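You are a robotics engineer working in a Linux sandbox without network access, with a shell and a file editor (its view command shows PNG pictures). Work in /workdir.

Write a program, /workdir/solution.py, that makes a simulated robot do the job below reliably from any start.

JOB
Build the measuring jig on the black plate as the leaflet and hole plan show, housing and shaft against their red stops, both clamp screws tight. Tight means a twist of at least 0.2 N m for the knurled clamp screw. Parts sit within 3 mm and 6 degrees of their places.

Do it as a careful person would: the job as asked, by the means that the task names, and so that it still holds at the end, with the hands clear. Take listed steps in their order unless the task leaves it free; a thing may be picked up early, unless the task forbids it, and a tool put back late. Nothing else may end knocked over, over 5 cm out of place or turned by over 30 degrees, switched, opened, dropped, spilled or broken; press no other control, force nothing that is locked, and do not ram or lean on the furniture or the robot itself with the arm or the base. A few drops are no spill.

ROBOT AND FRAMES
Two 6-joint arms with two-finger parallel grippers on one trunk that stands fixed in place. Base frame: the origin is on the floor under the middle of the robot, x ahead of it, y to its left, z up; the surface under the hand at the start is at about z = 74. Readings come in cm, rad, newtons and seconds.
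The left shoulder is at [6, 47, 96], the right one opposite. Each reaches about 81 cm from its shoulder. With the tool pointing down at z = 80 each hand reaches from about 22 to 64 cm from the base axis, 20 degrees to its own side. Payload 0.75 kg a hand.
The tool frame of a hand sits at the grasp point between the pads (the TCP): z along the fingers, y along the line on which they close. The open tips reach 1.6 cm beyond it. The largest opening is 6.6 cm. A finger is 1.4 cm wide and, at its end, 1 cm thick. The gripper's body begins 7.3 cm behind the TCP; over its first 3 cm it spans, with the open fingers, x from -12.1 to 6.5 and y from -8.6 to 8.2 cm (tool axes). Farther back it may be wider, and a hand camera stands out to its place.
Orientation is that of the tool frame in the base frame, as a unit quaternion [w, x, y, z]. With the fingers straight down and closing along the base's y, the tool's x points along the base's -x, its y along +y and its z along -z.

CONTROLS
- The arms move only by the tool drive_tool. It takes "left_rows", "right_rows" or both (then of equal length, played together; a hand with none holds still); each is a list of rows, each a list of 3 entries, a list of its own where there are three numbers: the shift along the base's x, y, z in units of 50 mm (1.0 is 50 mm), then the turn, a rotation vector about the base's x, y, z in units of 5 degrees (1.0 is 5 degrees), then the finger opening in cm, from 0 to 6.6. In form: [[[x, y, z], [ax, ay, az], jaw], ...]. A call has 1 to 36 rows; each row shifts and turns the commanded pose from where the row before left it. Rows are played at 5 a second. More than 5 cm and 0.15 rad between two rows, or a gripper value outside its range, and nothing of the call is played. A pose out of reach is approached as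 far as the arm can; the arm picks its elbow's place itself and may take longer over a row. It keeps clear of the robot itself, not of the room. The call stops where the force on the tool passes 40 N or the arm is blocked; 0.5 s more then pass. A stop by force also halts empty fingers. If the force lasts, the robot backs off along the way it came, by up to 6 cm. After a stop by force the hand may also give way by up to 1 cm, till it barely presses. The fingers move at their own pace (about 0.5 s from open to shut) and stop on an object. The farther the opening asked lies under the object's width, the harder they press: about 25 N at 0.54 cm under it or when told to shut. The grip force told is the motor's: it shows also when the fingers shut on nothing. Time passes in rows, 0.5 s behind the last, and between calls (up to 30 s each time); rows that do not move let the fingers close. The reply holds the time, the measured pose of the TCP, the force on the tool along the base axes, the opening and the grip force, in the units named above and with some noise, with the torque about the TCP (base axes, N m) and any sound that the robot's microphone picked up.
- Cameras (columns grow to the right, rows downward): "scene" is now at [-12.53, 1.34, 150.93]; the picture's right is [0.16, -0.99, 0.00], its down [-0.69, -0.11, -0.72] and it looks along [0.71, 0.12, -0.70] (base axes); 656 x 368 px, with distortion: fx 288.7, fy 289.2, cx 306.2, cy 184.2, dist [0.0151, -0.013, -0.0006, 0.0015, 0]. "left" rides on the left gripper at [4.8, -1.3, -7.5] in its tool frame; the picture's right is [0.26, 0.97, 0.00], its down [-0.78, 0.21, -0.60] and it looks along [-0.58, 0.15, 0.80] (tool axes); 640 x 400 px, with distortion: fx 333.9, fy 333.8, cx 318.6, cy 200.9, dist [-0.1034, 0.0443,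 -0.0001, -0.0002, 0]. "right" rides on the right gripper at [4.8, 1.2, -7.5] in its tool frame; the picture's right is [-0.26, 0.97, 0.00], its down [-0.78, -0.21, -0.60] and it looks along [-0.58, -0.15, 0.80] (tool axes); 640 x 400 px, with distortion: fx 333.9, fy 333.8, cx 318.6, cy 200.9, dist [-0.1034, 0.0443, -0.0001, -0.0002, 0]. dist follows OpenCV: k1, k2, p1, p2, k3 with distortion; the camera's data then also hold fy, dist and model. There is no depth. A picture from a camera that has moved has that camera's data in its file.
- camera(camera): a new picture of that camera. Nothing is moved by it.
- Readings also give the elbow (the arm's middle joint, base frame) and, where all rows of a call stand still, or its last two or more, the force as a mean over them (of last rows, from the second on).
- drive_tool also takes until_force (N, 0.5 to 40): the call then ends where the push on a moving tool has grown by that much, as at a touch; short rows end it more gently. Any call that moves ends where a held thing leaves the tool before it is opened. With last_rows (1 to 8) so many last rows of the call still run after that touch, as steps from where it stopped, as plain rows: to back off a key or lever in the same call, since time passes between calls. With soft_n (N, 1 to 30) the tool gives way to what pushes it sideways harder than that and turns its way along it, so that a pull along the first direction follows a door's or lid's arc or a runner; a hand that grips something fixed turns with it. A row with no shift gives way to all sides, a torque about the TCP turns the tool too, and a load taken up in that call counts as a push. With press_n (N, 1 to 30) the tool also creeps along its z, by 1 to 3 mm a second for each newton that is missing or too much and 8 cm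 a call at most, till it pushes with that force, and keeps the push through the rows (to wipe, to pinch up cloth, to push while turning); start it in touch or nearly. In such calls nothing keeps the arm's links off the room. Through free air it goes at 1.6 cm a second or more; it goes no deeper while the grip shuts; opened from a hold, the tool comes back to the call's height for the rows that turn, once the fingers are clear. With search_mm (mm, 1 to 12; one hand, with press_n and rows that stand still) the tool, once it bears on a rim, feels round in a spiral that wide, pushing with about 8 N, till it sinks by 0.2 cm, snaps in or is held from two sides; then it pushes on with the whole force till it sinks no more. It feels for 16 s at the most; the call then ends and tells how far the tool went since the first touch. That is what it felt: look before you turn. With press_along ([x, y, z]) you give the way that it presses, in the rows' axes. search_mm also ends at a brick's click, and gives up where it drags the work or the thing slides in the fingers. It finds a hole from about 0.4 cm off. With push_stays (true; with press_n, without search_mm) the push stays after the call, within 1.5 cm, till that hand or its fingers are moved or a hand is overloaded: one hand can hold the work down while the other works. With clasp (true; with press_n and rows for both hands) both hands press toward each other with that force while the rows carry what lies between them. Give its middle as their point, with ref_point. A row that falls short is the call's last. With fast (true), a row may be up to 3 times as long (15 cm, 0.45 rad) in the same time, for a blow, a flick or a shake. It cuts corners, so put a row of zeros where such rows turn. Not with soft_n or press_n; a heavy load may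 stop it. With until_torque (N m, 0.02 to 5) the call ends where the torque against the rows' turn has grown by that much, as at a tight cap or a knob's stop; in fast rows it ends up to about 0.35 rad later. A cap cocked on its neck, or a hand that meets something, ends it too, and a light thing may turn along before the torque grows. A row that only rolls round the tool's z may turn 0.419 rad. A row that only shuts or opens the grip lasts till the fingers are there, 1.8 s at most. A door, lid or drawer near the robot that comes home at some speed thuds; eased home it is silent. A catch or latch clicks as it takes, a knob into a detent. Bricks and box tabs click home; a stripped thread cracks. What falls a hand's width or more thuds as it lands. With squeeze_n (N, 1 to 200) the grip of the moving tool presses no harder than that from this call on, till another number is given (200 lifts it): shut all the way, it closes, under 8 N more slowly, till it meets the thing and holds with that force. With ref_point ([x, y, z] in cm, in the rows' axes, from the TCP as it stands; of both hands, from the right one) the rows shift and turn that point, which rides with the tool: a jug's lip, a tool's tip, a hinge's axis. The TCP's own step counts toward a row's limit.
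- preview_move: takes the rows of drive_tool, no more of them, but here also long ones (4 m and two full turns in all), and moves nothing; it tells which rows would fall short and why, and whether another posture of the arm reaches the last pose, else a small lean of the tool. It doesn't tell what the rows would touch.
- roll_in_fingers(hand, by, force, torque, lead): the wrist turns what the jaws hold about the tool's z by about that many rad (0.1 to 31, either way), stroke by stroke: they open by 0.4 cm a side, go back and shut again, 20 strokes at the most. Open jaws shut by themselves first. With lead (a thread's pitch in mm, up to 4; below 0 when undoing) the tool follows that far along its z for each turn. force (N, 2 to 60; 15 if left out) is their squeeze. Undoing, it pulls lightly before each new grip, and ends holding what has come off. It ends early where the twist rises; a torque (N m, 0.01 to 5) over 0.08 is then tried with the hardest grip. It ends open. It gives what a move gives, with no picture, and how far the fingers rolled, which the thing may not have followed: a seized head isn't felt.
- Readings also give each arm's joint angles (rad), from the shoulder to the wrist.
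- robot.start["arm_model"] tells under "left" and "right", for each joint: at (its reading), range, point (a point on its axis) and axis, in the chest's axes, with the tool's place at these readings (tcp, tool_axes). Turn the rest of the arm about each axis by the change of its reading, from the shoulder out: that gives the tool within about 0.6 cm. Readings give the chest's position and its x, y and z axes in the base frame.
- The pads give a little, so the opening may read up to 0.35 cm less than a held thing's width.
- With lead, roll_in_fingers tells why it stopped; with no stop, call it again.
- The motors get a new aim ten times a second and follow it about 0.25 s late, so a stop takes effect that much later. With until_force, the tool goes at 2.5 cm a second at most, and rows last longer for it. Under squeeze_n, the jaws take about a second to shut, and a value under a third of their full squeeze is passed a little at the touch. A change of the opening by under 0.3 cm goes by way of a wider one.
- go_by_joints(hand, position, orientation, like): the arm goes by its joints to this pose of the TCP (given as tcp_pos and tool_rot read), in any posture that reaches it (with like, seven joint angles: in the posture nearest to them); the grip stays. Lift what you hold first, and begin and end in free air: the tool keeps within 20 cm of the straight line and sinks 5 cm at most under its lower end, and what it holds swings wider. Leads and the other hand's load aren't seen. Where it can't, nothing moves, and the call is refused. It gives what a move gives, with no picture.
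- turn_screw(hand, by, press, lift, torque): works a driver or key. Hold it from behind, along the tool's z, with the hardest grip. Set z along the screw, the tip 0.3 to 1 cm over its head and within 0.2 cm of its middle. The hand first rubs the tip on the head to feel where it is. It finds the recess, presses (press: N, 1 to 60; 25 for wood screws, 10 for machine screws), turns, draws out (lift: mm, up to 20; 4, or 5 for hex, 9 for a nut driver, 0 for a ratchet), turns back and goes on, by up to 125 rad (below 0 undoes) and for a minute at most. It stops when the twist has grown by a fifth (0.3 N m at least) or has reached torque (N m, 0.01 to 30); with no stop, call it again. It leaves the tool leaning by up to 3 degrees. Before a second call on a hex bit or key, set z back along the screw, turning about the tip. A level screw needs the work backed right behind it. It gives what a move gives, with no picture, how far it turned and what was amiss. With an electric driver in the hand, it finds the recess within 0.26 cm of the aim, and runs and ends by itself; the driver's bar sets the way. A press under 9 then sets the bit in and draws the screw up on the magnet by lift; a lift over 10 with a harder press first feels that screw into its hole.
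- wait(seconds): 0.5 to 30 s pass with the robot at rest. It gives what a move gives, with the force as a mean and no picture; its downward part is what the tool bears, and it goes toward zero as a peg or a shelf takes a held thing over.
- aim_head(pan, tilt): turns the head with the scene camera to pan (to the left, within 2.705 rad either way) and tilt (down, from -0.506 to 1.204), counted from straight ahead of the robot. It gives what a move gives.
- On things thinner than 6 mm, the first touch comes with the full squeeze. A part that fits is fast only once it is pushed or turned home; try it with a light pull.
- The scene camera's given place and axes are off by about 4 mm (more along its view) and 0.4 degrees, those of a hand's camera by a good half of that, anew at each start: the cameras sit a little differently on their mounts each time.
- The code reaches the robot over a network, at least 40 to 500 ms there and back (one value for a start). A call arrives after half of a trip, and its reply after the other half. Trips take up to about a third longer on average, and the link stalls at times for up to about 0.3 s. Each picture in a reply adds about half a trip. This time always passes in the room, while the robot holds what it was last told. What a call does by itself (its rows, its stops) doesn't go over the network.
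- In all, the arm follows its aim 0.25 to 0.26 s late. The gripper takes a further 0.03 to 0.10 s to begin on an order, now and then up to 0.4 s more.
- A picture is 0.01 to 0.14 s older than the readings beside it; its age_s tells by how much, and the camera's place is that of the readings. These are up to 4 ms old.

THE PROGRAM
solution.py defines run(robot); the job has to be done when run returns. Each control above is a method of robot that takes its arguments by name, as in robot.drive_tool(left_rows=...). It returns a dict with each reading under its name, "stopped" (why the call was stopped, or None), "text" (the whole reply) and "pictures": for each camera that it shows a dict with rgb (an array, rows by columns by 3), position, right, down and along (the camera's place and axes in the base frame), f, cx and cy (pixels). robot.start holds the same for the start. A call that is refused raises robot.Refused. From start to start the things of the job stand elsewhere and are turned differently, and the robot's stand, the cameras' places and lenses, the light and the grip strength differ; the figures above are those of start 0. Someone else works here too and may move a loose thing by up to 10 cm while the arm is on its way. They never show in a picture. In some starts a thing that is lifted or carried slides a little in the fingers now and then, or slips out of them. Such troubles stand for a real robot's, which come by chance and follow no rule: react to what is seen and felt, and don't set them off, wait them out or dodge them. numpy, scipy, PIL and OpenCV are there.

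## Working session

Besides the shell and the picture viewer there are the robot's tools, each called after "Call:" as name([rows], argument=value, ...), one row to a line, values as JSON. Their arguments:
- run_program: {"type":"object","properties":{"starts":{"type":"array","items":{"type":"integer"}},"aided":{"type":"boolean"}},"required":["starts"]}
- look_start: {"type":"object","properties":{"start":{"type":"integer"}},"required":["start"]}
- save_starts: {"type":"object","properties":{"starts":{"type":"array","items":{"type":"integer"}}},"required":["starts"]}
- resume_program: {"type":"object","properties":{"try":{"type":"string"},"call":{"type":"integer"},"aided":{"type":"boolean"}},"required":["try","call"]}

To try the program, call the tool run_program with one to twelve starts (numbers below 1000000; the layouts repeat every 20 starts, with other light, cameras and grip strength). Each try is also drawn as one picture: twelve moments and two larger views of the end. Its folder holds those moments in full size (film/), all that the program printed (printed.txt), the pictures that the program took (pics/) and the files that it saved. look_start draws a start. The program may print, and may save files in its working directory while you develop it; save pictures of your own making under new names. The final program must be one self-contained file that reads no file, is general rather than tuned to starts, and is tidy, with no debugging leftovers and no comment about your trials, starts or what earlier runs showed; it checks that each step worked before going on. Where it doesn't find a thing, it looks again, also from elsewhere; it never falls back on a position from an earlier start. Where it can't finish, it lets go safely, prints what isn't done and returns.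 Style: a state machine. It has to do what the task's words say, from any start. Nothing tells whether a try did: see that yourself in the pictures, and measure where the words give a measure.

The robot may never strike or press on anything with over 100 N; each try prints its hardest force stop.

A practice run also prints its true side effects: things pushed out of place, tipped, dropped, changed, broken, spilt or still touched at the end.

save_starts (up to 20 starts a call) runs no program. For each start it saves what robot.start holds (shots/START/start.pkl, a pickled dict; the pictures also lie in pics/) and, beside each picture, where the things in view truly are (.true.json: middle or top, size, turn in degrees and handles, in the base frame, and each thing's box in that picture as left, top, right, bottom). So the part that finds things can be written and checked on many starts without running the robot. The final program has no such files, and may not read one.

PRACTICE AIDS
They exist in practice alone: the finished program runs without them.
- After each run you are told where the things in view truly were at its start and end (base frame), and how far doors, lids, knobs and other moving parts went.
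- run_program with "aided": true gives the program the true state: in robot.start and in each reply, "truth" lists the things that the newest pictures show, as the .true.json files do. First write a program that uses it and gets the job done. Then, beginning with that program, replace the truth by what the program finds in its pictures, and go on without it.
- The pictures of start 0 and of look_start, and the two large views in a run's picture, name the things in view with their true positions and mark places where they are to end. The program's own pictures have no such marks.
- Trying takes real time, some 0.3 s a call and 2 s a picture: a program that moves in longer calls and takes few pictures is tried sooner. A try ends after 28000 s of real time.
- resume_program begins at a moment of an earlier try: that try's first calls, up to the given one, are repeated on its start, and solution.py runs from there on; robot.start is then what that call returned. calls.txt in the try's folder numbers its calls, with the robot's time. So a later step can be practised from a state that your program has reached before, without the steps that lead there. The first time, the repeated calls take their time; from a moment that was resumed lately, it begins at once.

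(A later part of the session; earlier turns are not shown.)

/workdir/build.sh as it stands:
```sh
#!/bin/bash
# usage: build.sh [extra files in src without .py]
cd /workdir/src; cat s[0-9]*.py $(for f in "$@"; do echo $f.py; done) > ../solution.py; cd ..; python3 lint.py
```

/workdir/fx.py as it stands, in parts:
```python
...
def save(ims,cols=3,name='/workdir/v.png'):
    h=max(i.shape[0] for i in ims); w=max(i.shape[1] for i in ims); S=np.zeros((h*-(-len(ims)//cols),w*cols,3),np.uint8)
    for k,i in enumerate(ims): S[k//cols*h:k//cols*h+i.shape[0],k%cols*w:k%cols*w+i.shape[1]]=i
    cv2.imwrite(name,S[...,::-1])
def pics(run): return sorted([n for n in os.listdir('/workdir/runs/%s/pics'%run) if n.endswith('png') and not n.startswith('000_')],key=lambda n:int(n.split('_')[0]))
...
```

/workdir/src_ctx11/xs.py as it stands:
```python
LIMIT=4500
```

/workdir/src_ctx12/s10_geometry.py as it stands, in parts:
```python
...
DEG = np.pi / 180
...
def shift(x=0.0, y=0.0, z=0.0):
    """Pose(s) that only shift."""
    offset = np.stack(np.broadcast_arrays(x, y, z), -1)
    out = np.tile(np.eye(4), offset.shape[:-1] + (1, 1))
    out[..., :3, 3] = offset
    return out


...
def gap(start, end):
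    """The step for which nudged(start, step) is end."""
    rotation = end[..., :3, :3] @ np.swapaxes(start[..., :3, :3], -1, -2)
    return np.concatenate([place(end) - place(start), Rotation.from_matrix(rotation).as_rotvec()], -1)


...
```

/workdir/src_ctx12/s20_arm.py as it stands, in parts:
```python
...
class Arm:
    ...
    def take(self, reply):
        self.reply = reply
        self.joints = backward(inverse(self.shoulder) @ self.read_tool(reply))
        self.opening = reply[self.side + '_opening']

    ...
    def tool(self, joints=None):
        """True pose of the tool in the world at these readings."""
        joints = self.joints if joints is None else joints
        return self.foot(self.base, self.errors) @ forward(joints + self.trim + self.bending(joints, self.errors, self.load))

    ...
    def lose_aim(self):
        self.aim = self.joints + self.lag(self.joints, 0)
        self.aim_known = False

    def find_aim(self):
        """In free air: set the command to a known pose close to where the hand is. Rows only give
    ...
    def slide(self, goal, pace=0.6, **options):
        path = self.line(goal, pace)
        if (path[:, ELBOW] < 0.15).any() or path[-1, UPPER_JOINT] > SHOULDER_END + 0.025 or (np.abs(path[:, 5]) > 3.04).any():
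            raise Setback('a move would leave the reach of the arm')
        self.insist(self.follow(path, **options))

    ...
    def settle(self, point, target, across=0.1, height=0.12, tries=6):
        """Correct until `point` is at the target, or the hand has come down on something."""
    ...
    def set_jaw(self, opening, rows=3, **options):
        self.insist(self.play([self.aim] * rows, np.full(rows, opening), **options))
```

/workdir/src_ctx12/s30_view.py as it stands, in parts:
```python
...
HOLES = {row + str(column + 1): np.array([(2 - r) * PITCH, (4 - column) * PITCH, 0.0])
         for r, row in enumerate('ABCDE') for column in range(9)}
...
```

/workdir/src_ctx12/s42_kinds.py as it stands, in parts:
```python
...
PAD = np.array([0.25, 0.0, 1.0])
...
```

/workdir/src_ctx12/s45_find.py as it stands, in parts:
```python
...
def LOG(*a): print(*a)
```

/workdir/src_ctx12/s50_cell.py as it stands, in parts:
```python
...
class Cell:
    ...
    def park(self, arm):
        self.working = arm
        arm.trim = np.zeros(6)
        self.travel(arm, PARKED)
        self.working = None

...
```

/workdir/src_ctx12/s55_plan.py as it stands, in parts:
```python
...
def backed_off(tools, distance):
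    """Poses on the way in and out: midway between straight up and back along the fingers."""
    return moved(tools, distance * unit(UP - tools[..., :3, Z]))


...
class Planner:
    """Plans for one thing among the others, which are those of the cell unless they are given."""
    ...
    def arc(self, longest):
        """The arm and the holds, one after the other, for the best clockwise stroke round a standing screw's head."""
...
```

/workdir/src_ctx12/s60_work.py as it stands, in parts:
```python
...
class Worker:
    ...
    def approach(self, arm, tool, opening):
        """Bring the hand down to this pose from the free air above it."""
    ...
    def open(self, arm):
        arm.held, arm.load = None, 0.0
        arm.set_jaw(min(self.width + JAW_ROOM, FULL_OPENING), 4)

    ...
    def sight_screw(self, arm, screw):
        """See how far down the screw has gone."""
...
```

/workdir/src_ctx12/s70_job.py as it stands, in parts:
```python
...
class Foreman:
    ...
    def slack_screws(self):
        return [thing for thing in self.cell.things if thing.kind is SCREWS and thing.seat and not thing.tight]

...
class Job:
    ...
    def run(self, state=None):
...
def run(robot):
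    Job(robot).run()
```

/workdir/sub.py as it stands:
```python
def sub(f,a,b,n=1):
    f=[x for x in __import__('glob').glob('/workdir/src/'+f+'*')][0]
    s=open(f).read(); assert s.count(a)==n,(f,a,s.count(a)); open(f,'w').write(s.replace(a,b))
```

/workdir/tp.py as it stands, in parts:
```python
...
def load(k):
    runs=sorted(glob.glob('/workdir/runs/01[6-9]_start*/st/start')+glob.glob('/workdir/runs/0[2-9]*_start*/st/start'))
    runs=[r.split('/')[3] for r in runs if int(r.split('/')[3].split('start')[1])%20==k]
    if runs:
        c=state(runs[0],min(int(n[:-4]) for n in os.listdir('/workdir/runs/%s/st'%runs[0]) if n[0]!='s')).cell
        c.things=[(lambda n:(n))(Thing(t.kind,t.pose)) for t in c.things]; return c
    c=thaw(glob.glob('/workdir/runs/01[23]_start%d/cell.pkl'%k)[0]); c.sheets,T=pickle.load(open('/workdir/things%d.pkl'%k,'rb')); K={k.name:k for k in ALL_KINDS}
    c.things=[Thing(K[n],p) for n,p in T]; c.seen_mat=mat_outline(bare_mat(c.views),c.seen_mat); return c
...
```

```bash
cd /workdir && grep -h -A1 -E "^\[put" runs/019_start37/log.txt | head -0; grep -n "truth" runs/019_start37/log.txt | tail -6 | cut -c1-200; ls runs/019_start37/pics | tail -4; python3 - <<'E'
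import json,glob
f=sorted(glob.glob('shots/17/pics/*.true.json'))
print(f)
for g in f:
    T=json.load(open(g)); T=T if isinstance(T,list) else T.get('things',T)
    print(g,[t['name'] for t in T])
print(T[0])
E
cat src/x_common.py | head -60
```

```text
617:    truth [  4.  -29.6  -0.7] yaw 82.0 tilt 0 est-true [ 0.56 -1.99 -9.08]
643:    truth [ 3.1 -3.   3.7] yaw -91.0 tilt 0 est-true [-0.15 -0.24 -0.04]
691:    truth [ 22.1 -16.6  -0.7] yaw -105.0 tilt 0 est-true [ 0.08  0.22 -9.03]
705:    truth [-15.1  -3.   -1.5] yaw -60.0 tilt 0 est-true [-0.07  0.83 -0.95]
717:    truth [-15.1  -3.   -0.9] yaw -60.0 tilt 0 est-true [ 0.47  0.34 -7.12]
733:    truth [-3.   2.9  3.7] yaw 180.0 tilt 0 est-true [ 0.55  0.5  -0.03]
978_left.json
978_left.png
990_left.json
990_left.png
['shots/17/pics/000_left.true.json', 'shots/17/pics/000_right.true.json', 'shots/17/pics/000_scene.true.json']
shots/17/pics/000_left.true.json ['blue rest post', 'blue rest post', 'blue rest post', 'red stop pin', 'red stop pin', 'red stop pin', 'red stop pin', 'green heel post', 'green heel post', 'steel vee block', 'steel vee block', 'white reference ball', 'aluminium bearing housing', 'brass shaft', 'yellow clamp strap', 'yellow clamp strap']
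shots/17/pics/000_right.true.json ['blue rest post', 'blue rest post', 'blue rest post', 'red stop pin', 'red stop pin', 'red stop pin', 'red stop pin', 'green heel post', 'green heel post', 'steel vee block', 'steel vee block', 'white reference ball', 'aluminium bearing housing', 'brass shaft', 'yellow clamp strap', 'yellow clamp strap']
shots/17/pics/000_scene.true.json ['blue rest post', 'blue rest post', 'blue rest post', 'red stop pin', 'red stop pin', 'red stop pin', 'red stop pin', 'green heel post', 'green heel post', 'steel vee block', 'steel vee block', 'white reference ball', 'aluminium bearing housing', 'brass shaft', 'yellow clamp strap', 'yellow clamp strap']
{'name': 'blue rest post', 'centre': [42.4, 54.8, 75.6], 'size': [1.8, 1.8, 3.2], 'yaw': 54.0, 'tilt': 0, 'foot_top_z': [74.0, 77.2], 'box': [192, 124, 199, 132]}
np.set_printoptions(precision=2,suppress=True,linewidth=200)
def run(robot):
    robot = Logged(robot)
    try: exp(robot)
    finally: robot.save()
DOWN=turn(Y,np.pi); PAD=np.array([.2,0,1.0])
def hand(at,az,tilt,flip=0,pad=PAD): return shift(*at)@turn(Z,az)@turn(Y,-tilt*DEG)@DOWN@turn(Z,flip*np.pi)@shift(*-pad)
def bearing(a,p): d=np.array(p)-place(a.base@a.shoulder); return np.arctan2(d[1],d[0])
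def okj(q): return (q>=JOINT_LOW).all() and (q<=JOINT_HIGH).all()
def go(a,T):
    q=a.joints_for(T); assert okj(q),q
    st=gap(a.tool(),T); n=int(max(length(st[:3])/3.2,length(st[3:])/.12,np.abs(q-a.joints).max()/.15))+2
    ok=a.follow(np.linspace(a.joints,q,n+1)[1:]); assert ok,a.reply['text']
def look(a,tag=''):
    p=a.robot.camera(camera=a.side)['pictures'][a.side]
    a.joints=backward(inverse(a.shoulder)@camera_pose(p)@inverse(a.mount))
    v=View(p,a.tool()@a.lens(),finger_bodies(a.tool(),a.opening)); v.tool=a.tool(); v.opening=a.opening; v.pic=p
    a.robot.note('look',tag,a.side,v.pose,v.tool,a.opening); return v
def retrim(a,v):
    o=pose_from_rings(v,v.pose,PLAIN_HOLES,(.12,.004))
    if o:
        ft=inverse(a.foot(a.base,a.errors)); d=gap(a.tool(),o[0]@inverse(a.lens())); a.trim=a.trim+backward(ft@o[0]@inverse(a.lens()))-backward(ft@a.tool()); return o[2],d[:3]
def in_hand(a,v,shape,H,spread=(.1,.05,.1,.01,.04,.01)):
    w=View(v.pic,a.lens(),finger_bodies(np.eye(4),v.opening),.005); H2,sc,ln=fit(shape,H,[w],spread); a.robot.note('inhand',H2)
    return H2,'%s %.2f %.1f'%(gap(H,H2)*[10,10,10,57,57,57],sc,ln)
def setup(robot,sides=('left','right')):
    tr=robot.start['truth']; pin=[t for t in tr if 'stop' in t['name']][0]['centre']; c=np.array([pin[0]+8.4,pin[1]-30,76])
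    A={s:Arm(robot,s) for s in('left','right')}; cal=Calibration(list(A.values()),shift(*-c)); cal.spread[:4]=[.3,.3,.1,.002]
    def park(a): go(a,hand(np.array([30,42 if a.side=='left' else -42,94])-c,0,0))
    for a in A.values(): a.find_aim(); park(a)
    for s in sides:
        a=A[s]; sg=1 if s=='left' else -1
        for d,h,az,tilt,flip in [(11,13,0,0,0),(8,10,60,-15,0),(8,10,-60,-15,0),(16,7,0,35,0),(0,9,0,35,1),(6,7,0,10,0),(10,10,90*sg,0,0)]:
            b=bearing(a,[0,0,0]); T=hand([-d*np.cos(b),-d*np.sin(b),h],b+az*DEG,tilt,flip)
            if flip: T=T@turn(Z,.5*sg)
            for k in range(20):
                if a.joints_for(T)[2]<.5: T=shift(-np.cos(b),-np.sin(b),0)@T
            if not okj(a.joints_for(T)): print('skip',a.joints_for(T)); continue
            go(a,T); a.set_jaw(6.6,1); v=look(a,'cal'); g=guess_from_lattice(v) if cal.count(a)<3 else v.pose
            o=None if g is None else pose_from_rings(v,g,PLAIN_HOLES,(1,.05))
            if o: print(s[0],o[2],'%.2f'%length(gap(v.pose,o[0])[:3]),end='; '); cal.add(a,o[0],o[1])
        print(a.errors[6:9]); park(a)
    return A,c,park
def truth(r,name,c,at):
    T=[t for t in r.get('truth',[]) if name in t['name']]
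    if T: t=min(T,key=lambda t:length(np.array(t['centre'])-c-at)); return np.array(t['centre'])-c,t['yaw'],t['tilt'],t['size']
def pick(a,shape,P,G,width,spread=(.3,.3,.15,.02,.02,.1),squeeze=0):
    V=[]
    T=P@G; go(a,shift(z=6)@T@shift(z=-3)); a.set_jaw(min(6.6,width+2.4))
    for off in (shift(z=2)@P@G@shift(z=-3.5),P@G@shift(z=-2.2)):
        a.slide(off,1.2); V.append(look(a,'pre')); P2,sc,ln=fit(shape,P,V,spread,reaches=(.5,.3,.2,.12,.07,.05)); print(' fit',gap(P,P2)*[10,10,10,57,57,57],'%.2f'%sc,end=''); a.robot.note('fit',P2)
    a.slide(P2@G); n=len(a.robot.log); m=a.settle(P2@G,across=.08); print(' settle',len(a.robot.log)-n,m*[10,10,10,57,57,57])
    V.append(look(a,'at')); P3,sc,ln=fit(shape,P2,V,spread,prior=P); H=inverse(a.tool())@P3
    a.set_jaw(squeeze,5); print(' grip',a.opening,a.reply[a.side+'_grip_force'],place(H),end=' ')
    a.slide(shift(z=2.5)@a.tool()); H2,txt=in_hand(a,look(a,'held'),shape,H); print(txt,a.opening); return H2
```

```bash
cd /workdir && cat fx.py | head -40; ls runs/019_start37/pics | grep png | sort -n | awk -F_ '$1>1220 && $1<1330' | head
```

```text
# replay recorded fits: from fx import *; F=fits('014_start20'); show(F[k])
from fake import *
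import dv,os,cv2
G=dv.__dict__; _f=G['fit']; _v=View.__init__; exec(open('/workdir/src/xh.py').read(),G); G['fit']=_f; View.__init__=_v; G['LOG']=print
def picture(run,pid):
    names=sorted([n for n in os.listdir('/workdir/runs/%s/pics'%run) if n.endswith('png') and not n.startswith('000_')],key=lambda n:int(n.split('_')[0])); n='/workdir/runs/%s/pics/'%run+names[pid-1]
    p=json.load(open(n[:-3]+'json')); p['rgb']=cv2.imread(n)[...,::-1].copy(); return p
def fits(run):
    f=open('/workdir/runs/%s/fits.pkl'%run,'rb'); out=[]
    try:
        while 1: out.append((run,)+G['loads'](pickle.load(f)))
    except EOFError: return out
def views(rec): return [View(picture(rec[0],pid),pose,fg,sl) for pid,pose,fg,sl in rec[4]]
def sname(s): return [k for k,v in G.items() if v is s][0]
def show(rec,pose=None,size=200,scale=2,k=-1): return overlay(views(rec)[k],[(rec[2],rec[7][0] if pose is None else pose)],size,scale,bodies=rec[5][1] if len(rec[5])>1 else ())
def state(run,n): return G['loads'](open('/workdir/runs/%s/st/%d.pkl'%(run,n),'rb').read(),Fake(pickle.load(open('/workdir/runs/%s/st/start'%run,'rb'))))[0]
def save(ims,cols=3,name='/workdir/v.png'):
    h=max(i.shape[0] for i in ims); w=max(i.shape[1] for i in ims); S=np.zeros((h*-(-len(ims)//cols),w*cols,3),np.uint8)
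    for k,i in enumerate(ims): S[k//cols*h:k//cols*h+i.shape[0],k%cols*w:k%cols*w+i.shape[1]]=i
    cv2.imwrite(name,S[...,::-1])
def pics(run): return sorted([n for n in os.listdir('/workdir/runs/%s/pics'%run) if n.endswith('png') and not n.startswith('000_')],key=lambda n:int(n.split('_')[0]))
def hand_view(c,run,pid):
    side=pics(run)[pid-1][:-4].split('_')[1]
    if side=='scene': return None
    p=picture(run,pid); a=[a for a in c.arms if a.side==side][0]; v=HandView.__new__(HandView)
    v.picture,v.arm,v.joints,v.opening=p,a,backward(inverse(a.shoulder)@camera_pose(p)@inverse(a.mount)),6.6; View.__init__(v,p,np.eye(4)); v.update(); return v
def survey(run,last,first=1):
    c=state(run,min(int(n[:-4]) for n in os.listdir('/workdir/runs/%s/st'%run) if n[0]!='s')).cell
    c.views=[v for v in (hand_view(c,run,k) for k in range(first,last+1)) if v]; return c
1224_right.png
1230_left.png
1235_left.png
1254_left.png
1274_left.png
1295_left.png
1300_left.png
1311_left.png
```

```bash
cd /workdir && python3 - <<'E'
from fx import *
ims=[]
for r,lo,hi in (('019_start37',1290,1320),('019_start31',860,900),('019_start25',1390,1420)):
    ns=[n for n in pics(r) if lo<int(n.split('_')[0])<hi][:2]
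    for n in ns:
        im=cv2.imread('runs/%s/pics/%s'%(r,n))[...,::-1]; ims.append(cv2.resize(im[60:330,150:520],None,fx=1.5,fy=1.5,interpolation=cv2.INTER_CUBIC))
save(ims,2)
E
```

```text
(no output)
```

View /workdir/v.png

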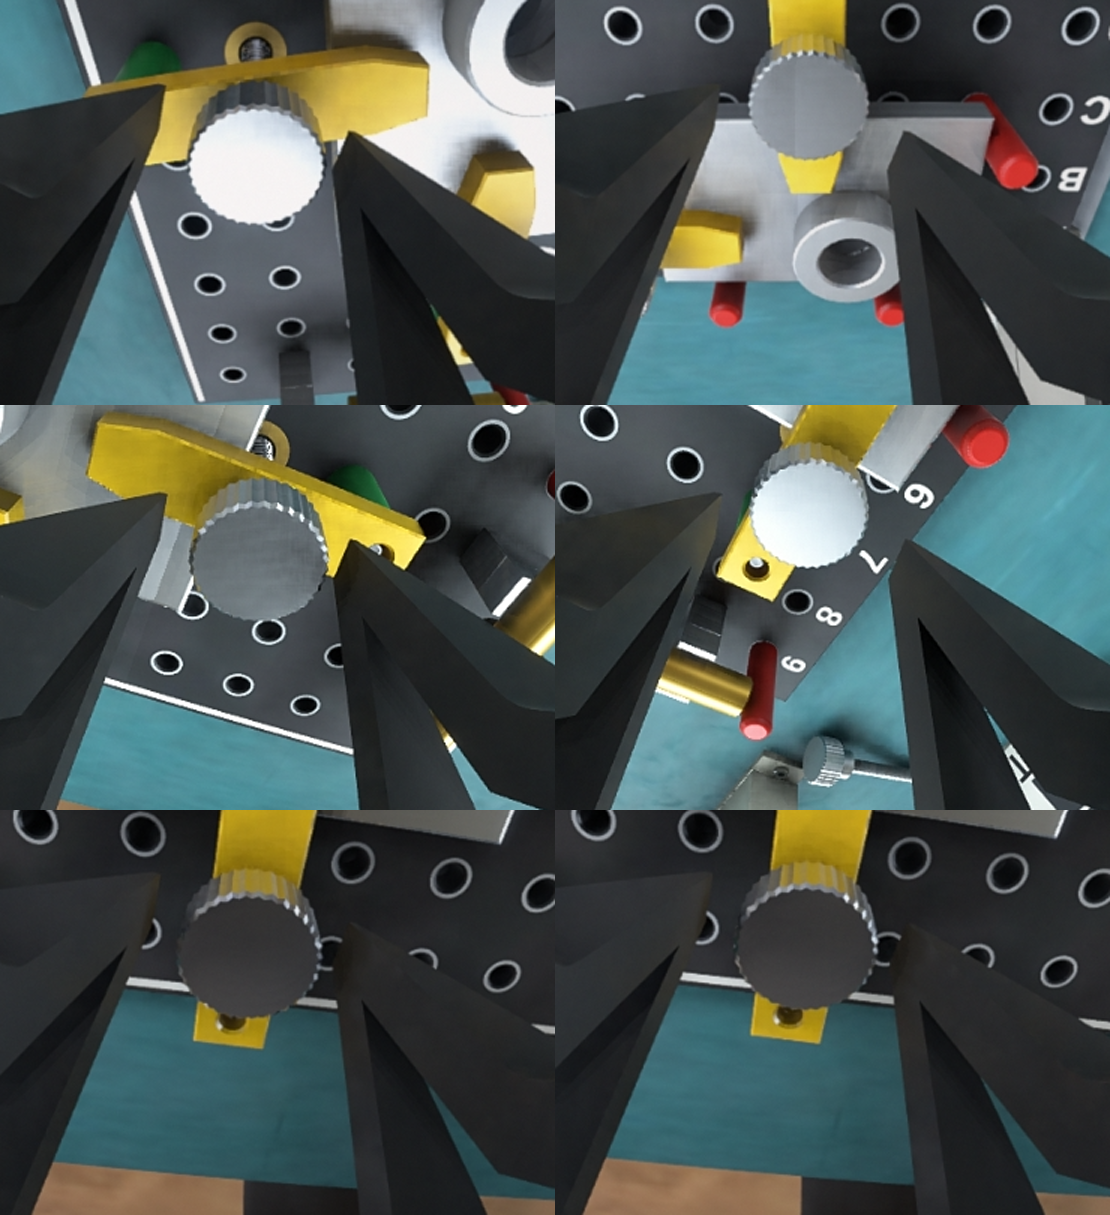

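```bash
cd /workdir && python3 - <<'E'
from sub import sub
sub('xh','''    try: job.run(state)
''','''    try: EXP(job) if 'EXP' in globals() else job.run(state)
''')
E
cat > src/xt.py <<'E'
RESUME={37:('019_start37',1164)}
def SETUP(job,z=4.27):
    c=job.cell; w=job.robot
    st=w.r.start
    for a in c.arms: a.take(st); a.lose_aim(); a.jaw=a.opening
    c.working=c.arms[0]
    screw=job.foreman.slack_screws()[0]; screw.pose=shift(*HOLES[screw.seat.name])@shift(z=z)
    return c,w,screw,job.worker
def TXT(r): return ' | '.join('%s: %s'%(k,v) for k,v in r.items() if k in('stopped','left_moment','left_ft_force','left_opening','left_grip_force','clock') or (k not in r_keys and k not in('text','truth','pictures','taken')))
def EXP(job):
    global r_keys
    c,w,screw,W=SETUP(job); r_keys=set(w.start)
    arm,holds=Planner(c,screw).arc(150*DEG); pad=shift(*PAD); hold=holds[len(holds)//2]@shift(x=PAD[0])
    W.approach(arm,backed_off(screw.pose@hold,2),3.8); W.sight_screw(arm,screw); arm.slide(screw.pose@hold)
    for T in (.2,.2,.25,.3,.4):
        arm.settle(pad,screw.pose@hold@pad,.1,.15,5)
        r=w.roll_in_fingers(hand=arm.side,by=14.0,force=15,torque=T,lead=1.25); LOG('ROLL',T,TXT(r)); arm.take(r); arm.lose_aim(); arm.jaw=arm.opening
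        LOG(gap(screw.pose@hold,arm.tool())*[10,10,10,57,57,57]); arm.set_jaw(3.8); arm.find_aim()
        arm.slide(screw.pose@hold); W.sight_screw(arm,screw)
    c.park(arm)
E
./build.sh xh xs xt
```

```text
UNDEFINED r_keys in <genexpr>
```

Call:
resume_program(try="019_start37", call=1227, aided=true)

```text
start 37: the program ran to its end; ended at 2425 s after 40 calls; force stops 0; side effects: none; picture: runs/020_start37/film.png
truly, at the start (base frame, cm): blue rest post middle [42.4, 54.8, 75.6], turned 54.0 degrees; blue rest post middle [59.3, 13.2, 75.6], turned 179.0 degrees; blue rest post middle [25.3, 15.0, 75.6], turned -171.0 degrees; red stop pin middle [32.6, 40.0, 77.7], turned -90.0 degrees; red stop pin middle [38.2, 34.6, 77.7], turned -82.0 degrees; red stop pin middle [43.8, 45.4, 77.7], turned -74.0 degrees; red stop pin middle [49.4, 40.0, 77.7], turned -66.0 degrees; green heel post middle [26.5, 28.8, 76.5], turned -26.0 degrees; green heel post middle [55.2, 7.5, 76.5], turned -174.0 degrees; steel vee block middle [36.2, 53.9, 76.1], turned 97.0 degrees; steel vee block middle [26.1, 54.5, 76.1], turned 117.0 degrees; white reference ball middle [25.0, 46.3, 77.3], turned 95.0 degrees; aluminium bearing housing middle [29.0, -17.5, 75.4], turned -63.0 degrees; brass shaft middle [38.1, -39.6, 75.2], turned -104.0 degrees; yellow clamp strap middle [63.1, -6.6, 74.5], turned -105.0 degrees; yellow clamp strap middle [45.1, -19.6, 74.5], turned 82.0 degrees
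truly, at the end (base frame, cm): red stop pin middle [41.0, 19.0, 77.6], turned -141.0 degrees; red stop pin middle [47.0, 10.0, 77.6], turned -122.0 degrees; red stop pin middle [47.0, 16.0, 77.6], turned 30.0 degrees; green heel post middle [44.0, 4.0, 77.3], turned -164.0 degrees; green heel post middle [35.0, 13.0, 77.3], turned -34.0 degrees; steel vee block middle [38.0, -2.0, 76.9], turned -90.0 degrees; white reference ball middle [35.0, 22.0, 78.1], turned -1.0 degrees; aluminium bearing housing middle [43.1, 13.0, 79.4], turned -90.0 degrees; brass shaft middle [41.5, -2.0, 79.0], turned 90.0 degrees; yellow clamp strap middle [38.0, 13.0, 79.7], turned -180.0 degrees; yellow clamp strap middle [44.2, 7.1, 79.7], turned -94.0 degrees; knurled clamp screw middle [45.2, 0.9, 79.5], turned -72.0 degrees; knurled clamp screw middle [38.0, 13.0, 78.8], turned 113.0 degrees; leaflet middle [63.4, 42.5, 87.3], turned -95.0 degrees
```

```bash
cd /workdir; ls runs | tail -20; grep -n "ROLL" -A6 runs/020_start37/log.txt | cut -c1-600 | head -80
```

```text
018_start26
018_start27
018_start29
018_start33
018_start35
018_start36
018_start38
019_start22
019_start24
019_start25
019_start26
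019_start30
019_start31
019_start34
019_start37
019_start39
019_start48
019_start49
019_start80
020_start37
5:ROLL 0.2 stopped: None | clock: 2177.5 | left_ft_force: [0.1, -0.6, 1.7] | left_mean force: [-0.41, 1.33, 2.31] | left_moment: [0.18, 0.13, -0.05] | left_opening: 6.58 | left_grip_force: 0.0 | right_mean force: [-0.02, 0.11, -0.06] | fingers rolled: 4.171 | strokes: 4
6-[  -2.08   -4.97  -15.17   -0.45    2.08 -173.73]
7-    sync False [ 0.19 -0.44 -5.16  0.52  1.14 -0.26] [-0.97  2.51  1.77  2.98 -1.13 -1.73 -1.03  0.05 -2.41 -0.65  2.03  2.6 ]
8-   trim 10 [ 0.02  0.02 -0.12  0.01 -0.02  0.01]
9-   screw 0.70 [-2.98  3.    4.21] expected 4.28 0.26946156920602526
10-    edge want [-0.64 -1.02  1.12] left [-0.18  0.37  1.15  0.2   0.4   0.09] F [1.6, -2.6, 0.5] dq [ 1.11  1.68 -3.12 -2.2   6.22  0.4 ] True 0.0
11-   !! 1178 the twist at the wrist rose to the torque asked for {'fingers rolled': 6.912, 'strokes': 5}
12:ROLL 0.2 stopped: the twist at the wrist rose to the torque asked for | clock: 2231.8 | left_ft_force: [2.4, -2.8, 0.3] | left_mean force: [2.79, -2.49, 0.92] | left_moment: [0.16, 0.16, 0.01] | left_opening: 5.95 | left_grip_force: 0.1 | right_mean force: [0.02, 0.08, 0.14] | fingers rolled: 6.912 | strokes: 5
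13-[ -0.51   0.39  -4.32  -0.49  -0.27 -35.98]
14-    sync False [-1.    0.32 -1.88  2.15  3.72 -2.35] [-0.97  1.79  1.77  2.1   1.44  0.05 -0.94  0.05 -5.46 -2.13  2.03  2.76]
15-   trim 11 [-0.07 -0.21  0.03 -0.   -0.   -0.02]
16-   screw 0.79 [-2.99  3.    4.11] expected 4.21 0.1297799863803914
17-    edge want [-0.81  0.59 -2.25] left [ 1.17 -0.36  0.15 -0.53 -0.28 -0.27] F [-5.3, 6.2, 1.0] dq [ 2.68 -0.27 -0.2  -3.68 -4.57  9.74] True 0.0
18-    edge want [ 1.17 -0.36  0.15] left [ 0.71  0.07 -0.1  -0.29 -0.26  0.09] F [-1.3, 1.9, -1.4] dq [ 0.6   0.62 -0.07  1.58 -2.4  -2.84] True 0.0
--
20:ROLL 0.25 stopped: the twist at the wrist rose to the torque asked for | clock: 2301.3 | left_ft_force: [2.6, -1.9, 1.6] | left_mean force: [2.38, -2.1, 0.89] | left_moment: [0.05, 0.07, -0.02] | left_opening: 6.54 | left_grip_force: 0.0 | right_mean force: [-0.04, 0.07, 0.13] | fingers rolled: 3.543 | strokes: 4
21-[ -3.87  -7.56  -7.18   1.23  -0.82 -80.97]
22-    sync False [ 0.23 -0.33 -0.89 -1.02 -2.74 -1.94] [-0.42  2.66  2.39  2.1   0.48  3.1  -0.64 -0.11 -5.46 -2.22  1.79  1.62]
23-   trim 10 [ 0.    0.19  0.06 -0.    0.   -0.01]
24-   screw 0.78 [-2.98  3.01  4.07] expected 4.11 0.30332201963593186
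25-    edge want [-1.7  -0.32  0.35] left [ 0.21 -0.49  0.37 -0.25 -0.17  0.22] F [-1.6, 1.1, -1.2] dq [ 0.17  0.64 -1.28 -1.44 -0.57 -2.05] True 0.0
26-   !! 1191 it turns too hard, or the strokes slip, at about 0.26 N m {'fingers rolled': 4.136, 'strokes': 4}
27:ROLL 0.3 stopped: it turns too hard, or the strokes slip, at about 0.26 N m | clock: 2338.6 | left_ft_force: [2.2, -1.7, 0.6] | left_mean force: [2.06, -1.34, 0.7] | left_moment: [0.11, 0.16, -0.03] | left_opening: 3.92 | left_grip_force: 0.1 | right_mean force: [-0.04, -0.1, 0.22] | fingers rolled: 4.136 | strokes: 4
28-[  -3.78    0.25   -0.87   -0.7     0.74 -129.45]
29-    sync False [-0.78 -0.4  -2.82  0.49  0.27 -3.15] [-0.42  0.33  2.39 -0.17  0.48  0.01 -0.7  -0.11 -3.5  -2.22  1.82  1.62]
30-   trim 11 [ 0.03 -0.1   0.06 -0.01  0.01  0.  ]
31-   screw 0.78 [-2.98  3.    4.07] expected 4.07 0.18064672253660907
32-    edge want [-1.58  1.12  0.78] left [ 0.71  0.41  0.72 -0.28 -0.27 -0.04] F [-2.9, 3.2, -1.5] dq [ 1.99 -0.18  0.51 -0.71 -1.7   3.56] True 0.0
33-   !! 1197 it turns too hard, or the strokes slip, at about 0.27 N m {'fingers rolled': 3.246, 'strokes': 4}
34:ROLL 0.4 stopped: it turns too hard, or the strokes slip, at about 0.27 N m | clock: 2410.2 | left_ft_force: [-0.8, 1.0, 0.5] | left_mean force: [-0.07, 0.38, -0.08] | left_moment: [0.0, 0.03, 0.02] | left_opening: 6.61 | left_grip_force: 0.0 | right_mean force: [0.02, -0.14, 0.21] | fingers rolled: 3.246 | strokes: 4
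35-[  -3.43   -1.37   -7.62    0.08    0.35 -103.44]
36-    sync False [-1.52 -0.48 -1.1   0.07  1.48 -1.66] [-0.42  0.33  4.28 -0.17  2.18  0.29 -0.26 -2.29 -3.5  -2.58  1.14  1.62]
37-   trim 11 [-0.01  0.11  0.09  0.    0.    0.02]
38-   screw 0.75 [-2.98  3.    4.06] expected 4.07 0.31244059684061726
39-    sync True [ 0.2  -0.8  -1.53 -0.92 -0.27  2.44] [-0.42  2.57  4.05  0.74  2.18 -0.66 -1.11 -2.29 -3.5  -2.58  0.9   1.62]
40-END 1204 6 2424.4 2932.20561504364 3.436237595
```

```bash
cd /workdir; cat src/xt.py; cat src/xs.py; cat src/xh.py; wc -l src/s[0-9]*.py
```

```text
RESUME={37:('019_start37',1164)}
def SETUP(job,z=4.27):
    c=job.cell; w=job.robot
    st=w.r.start
    for a in c.arms: a.take(st); a.lose_aim(); a.jaw=a.opening
    c.working=c.arms[0]
    screw=job.foreman.slack_screws()[0]; screw.pose=shift(*HOLES[screw.seat.name])@shift(z=z)
    return c,w,screw,job.worker
def TXT(r): return ' | '.join('%s: %s'%(k,v) for k,v in r.items() if k in('stopped','left_moment','left_ft_force','left_opening','left_grip_force','clock') or (k not in r_keys and k not in('text','truth','pictures','taken')))
def EXP(job):
    global r_keys
    c,w,screw,W=SETUP(job); r_keys=set(w.start)
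    arm,holds=Planner(c,screw).arc(150*DEG); pad=shift(*PAD); hold=holds[len(holds)//2]@shift(x=PAD[0])
    W.approach(arm,backed_off(screw.pose@hold,2),3.8); W.sight_screw(arm,screw); arm.slide(screw.pose@hold)
    for T in (.2,.2,.25,.3,.4):
        arm.settle(pad,screw.pose@hold@pad,.1,.15,5)
        r=w.roll_in_fingers(hand=arm.side,by=14.0,force=15,torque=T,lead=1.25); LOG('ROLL',T,TXT(r)); arm.take(r); arm.lose_aim(); arm.jaw=arm.opening
        LOG(gap(screw.pose@hold,arm.tool())*[10,10,10,57,57,57]); arm.set_jaw(3.8); arm.find_aim()
        arm.slide(screw.pose@hold); W.sight_screw(arm,screw)
    c.park(arm)
LIMIT=5200; PROBE=True


# ---- development harness ----
import time,pickle,os,traceback,io
np.set_printoptions(precision=2,suppress=True,linewidth=220)
_LOGF=[None]
def LOG(*a,end='\n'):
    if _LOGF[0] is None: _LOGF[0]=open('log.txt','a',buffering=1)
    print(*a,end=end,file=_LOGF[0])
START=int(os.getcwd().split('start')[-1]) if 'start' in os.getcwd() else -1
CS={2:(56,-5),3:(41,0),4:(41,10),5:(41,10),13:(41,10),17:(41,10),6:(51,0),19:(51,0),10:(56,0),11:(41,20),16:(36,5)}
CENTRE=np.r_[CS.get(START%20,(46,5)),76]
class Wire:
    def __init__(s,robot): s.r=robot; s.start=robot.start; s.Refused=robot.Refused; s.calls=0; s.pics=0; s.clock=0; s.truth=[]
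    def __getattr__(s,name):
        f=getattr(s.r,name)
        def call(**kw):
            s.calls+=1; out=f(**kw); s.clock=out.get('clock',s.clock)
            if out.get('truth'): s.truth=out['truth']
            if name=='camera':
                s.pics+=1; s.truth=out.get('truth',[])
                for p in out['pictures'].values(): p['id']=s.pics
            odd={k:v for k,v in out.items() if k not in s.start and k not in('stopped','text','taken','truth','pictures') and 'joints allow' not in k and 'mean force' not in k and 'stops so far' not in k}
            if odd or out.get('stopped'): LOG('   !!',s.calls,out.get('stopped'),odd)
            return out
        return call
def _names():
    N={id(v):k for k,v in globals().items() if isinstance(v,(Kind,Shape)) or (isinstance(v,type) and k[0].isupper())}
    N.update({id(s):'JIG%d'%k for k,s in enumerate(FULL_JIG)}); N.update({id(v):'FINGERS%d'%k for k,v in FINGERS.items()}); return N
FULL_JIG=list(JIG)
def dumps(obj):
    N=_names(); f=io.BytesIO(); p=pickle.Pickler(f); p.persistent_id=lambda o:'robot' if isinstance(o,Wire) else N.get(id(o)); p.dump(obj); return f.getvalue()
def loads(b,robot=None):
    u=pickle.Unpickler(io.BytesIO(b))
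    u.persistent_load=lambda k:robot if k=='robot' else FULL_JIG[int(k[3:])] if k[:3]=='JIG' else FINGERS[int(k[7:])] if k[:7]=='FINGERS' and k[-1]=='1' else globals()[k]
    return u.load()
_fit=fit; _REC=[False,None]
def fit(shape,pose,views,*a,**kw):
    out=_fit(shape,pose,views,*a,**kw)
    if _REC[0]:
        V=[(v.pid,v.pose,v.fingers,v.slack) for v in views]
        with open('fits.pkl','ab') as f: pickle.dump(dumps((_REC[1].robot.calls,shape,pose,V,a,kw,out)),f)
    return out
_vinit=View.__init__
def _vi(s,picture,*a,**k): _vinit(s,picture,*a,**k); s.pid=picture.get('id',0)
View.__init__=_vi
def TRUE(job,thing):
    T=[t for t in job.robot.truth if thing.kind.name in t['name']]
    if T:
        t=min(T,key=lambda t:length(t['centre']-CENTRE-thing.middle())); return 'truth %s yaw %s tilt %s est-true %s'%((t['centre']-CENTRE),t['yaw'],t['tilt'],(thing.middle()-t['centre']+CENTRE)*10)
    return ''
def SY(w,screw):
    T=[t for t in w.truth if 'clamp screw' in t['name'] and length(t['centre']-CENTRE-screw.middle())<1.5]
    return 'yaw %s z %s'%(T[0]['yaw'],T[0]['centre'][2]) if T else 'yaw ?'
_stroke=globals().get('_stroke',Worker.stroke)
def _st(self,arm,screw,holds,dry):
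    t=_stroke(self,arm,screw,holds,dry); LOG('   sy',SY(arm.robot,screw)); return t
Worker.stroke=_st
_tighten=globals().get('_tighten',Worker.tighten)
def _ti(self,screw):
    _tighten(self,screw)
    if not PROBE: return
    arm,holds=Planner(self.cell,screw).arc(45*DEG); pad=shift(*PAD); tools=screw.pose@holds
    self.approach(arm,backed_off(tools[0],2),SCREWS.widths[0]+JAW_ROOM); self.sight_screw(arm,screw); arm.slide(tools[0])
    for dry,T in [(1,.1),(1,.2),(0,.2),(0,.27),(0,.34),(0,.41),(0,.5)]:
        arm.settle(pad,tools[0]@pad,.1,.15,5)
        if not dry: arm.set_jaw(0.,5)
        played=arm.follow(arm.joints_for(moved(tools,-.1*UP)),learn=False,until_torque=T)
        twist=arm.tool()[:3,Z]@arm.reply[arm.side+'_moment']/arm.tool()[Z,Z]
        LOG('   probe dry %d T %.2f trig %d twist %.2f turned %.0f grip %.1f open %.2f'%(dry,T,not played,twist,gap(tools[0],arm.tool())[5]/DEG,arm.reply[arm.side+'_grip_force'],arm.opening),SY(arm.robot,screw))
        arm.relax(); arm.set_jaw(SCREWS.widths[0]+JAW_ROOM,3); arm.find_aim()
        k=np.abs(gap(tools,arm.tool())[:,5]).argmin()
        arm.insist(arm.follow(arm.joints_for(moved(tools[k::-1],.1*UP))))
        if played and not dry and T>.3: break
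Worker.tighten=_ti
_T0=time.time(); _LAST=[None]
class Enough(Exception): pass
def MARK(job,state):
    name=state.__name__; m=job.move; w=job.robot; _REC[:]=[name not in('survey','search','prepare'),job]
    if _LAST[0] in('put','fetch','sweep','shove') and m: LOG('   ',TRUE(job,m.thing))
    _LAST[0]=name
    txt=''
    if name in('fetch','shove'): txt='%s %s > %s %s cost %.1f lean %.0f%s w%.1f'%(m.thing.kind.name,m.thing.middle(),m.seat.name,m.arm.side,m.cost,np.arccos(min(1,-m.tool[2,2]))/DEG,'c' if m.tool[2,0]<0 else 'd',m.width)
    if name=='put': T=m.stance@m.hold; txt='lean %.0f%s'%(np.arccos(min(1,-T[2,2]))/DEG,'c' if T[2,0]<0 else 'd')
    if name=='sweep': txt='%s %s %s'%(m.thing.kind.name,m.thing.middle(),place(m.end)-place(m.start))
    LOG('[%s] call %d pic %d sim %.0f real %.0f cpu %.0f'%(name,w.calls,w.pics,w.clock,time.time()-_T0,time.process_time()),txt)
    if name in('choose',):
        job.cell.views=[]; os.makedirs('st',exist_ok=True); open('st/%d.pkl'%w.calls,'wb').write(dumps((job,name,list(JIG),{k:v for k,v in w.start.items() if k!='truth'} if not os.path.exists('st/start') else None)))
        if not os.path.exists('st/start'): open('st/start','wb').write(pickle.dumps(w.start))
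    if name=='choose' and time.time()-_T0>LIMIT: raise Enough()
LIMIT=1e9; PROBE=False; SUBSETS={}; RESUME={}
def run(robot):
    w=Wire(robot); state=None
    if START in SUBSETS: JIG[:]=[FULL_JIG[k] for k in SUBSETS[START]]
    if START in RESUME:
        d,n=RESUME[START]; job,name,jig,_=loads(open('/workdir/runs/%s/st/%d.pkl'%(d,n),'rb').read(),w); JIG[:]=jig; w.calls=n
        w.start=pickle.load(open('/workdir/runs/%s/st/start'%d,'rb')); state=getattr(job,name)
    else: job=Job(w)
    try: EXP(job) if 'EXP' in globals() else job.run(state)
    except Enough: print('time limit')
    except Exception: LOG(traceback.format_exc()); print(traceback.format_exc()[-300:])
    LOG('END',w.calls,w.pics,w.clock,time.time()-_T0,time.process_time())
   171 src/s10_geometry.py
   177 src/s15_shapes.py
   248 src/s20_arm.py
   183 src/s30_view.py
   130 src/s35_fit.py
   111 src/s40_scene.py
   148 src/s42_kinds.py
   231 src/s45_find.py
   300 src/s50_cell.py
   353 src/s55_plan.py
   389 src/s60_work.py
   221 src/s70_job.py
  2662 total
```

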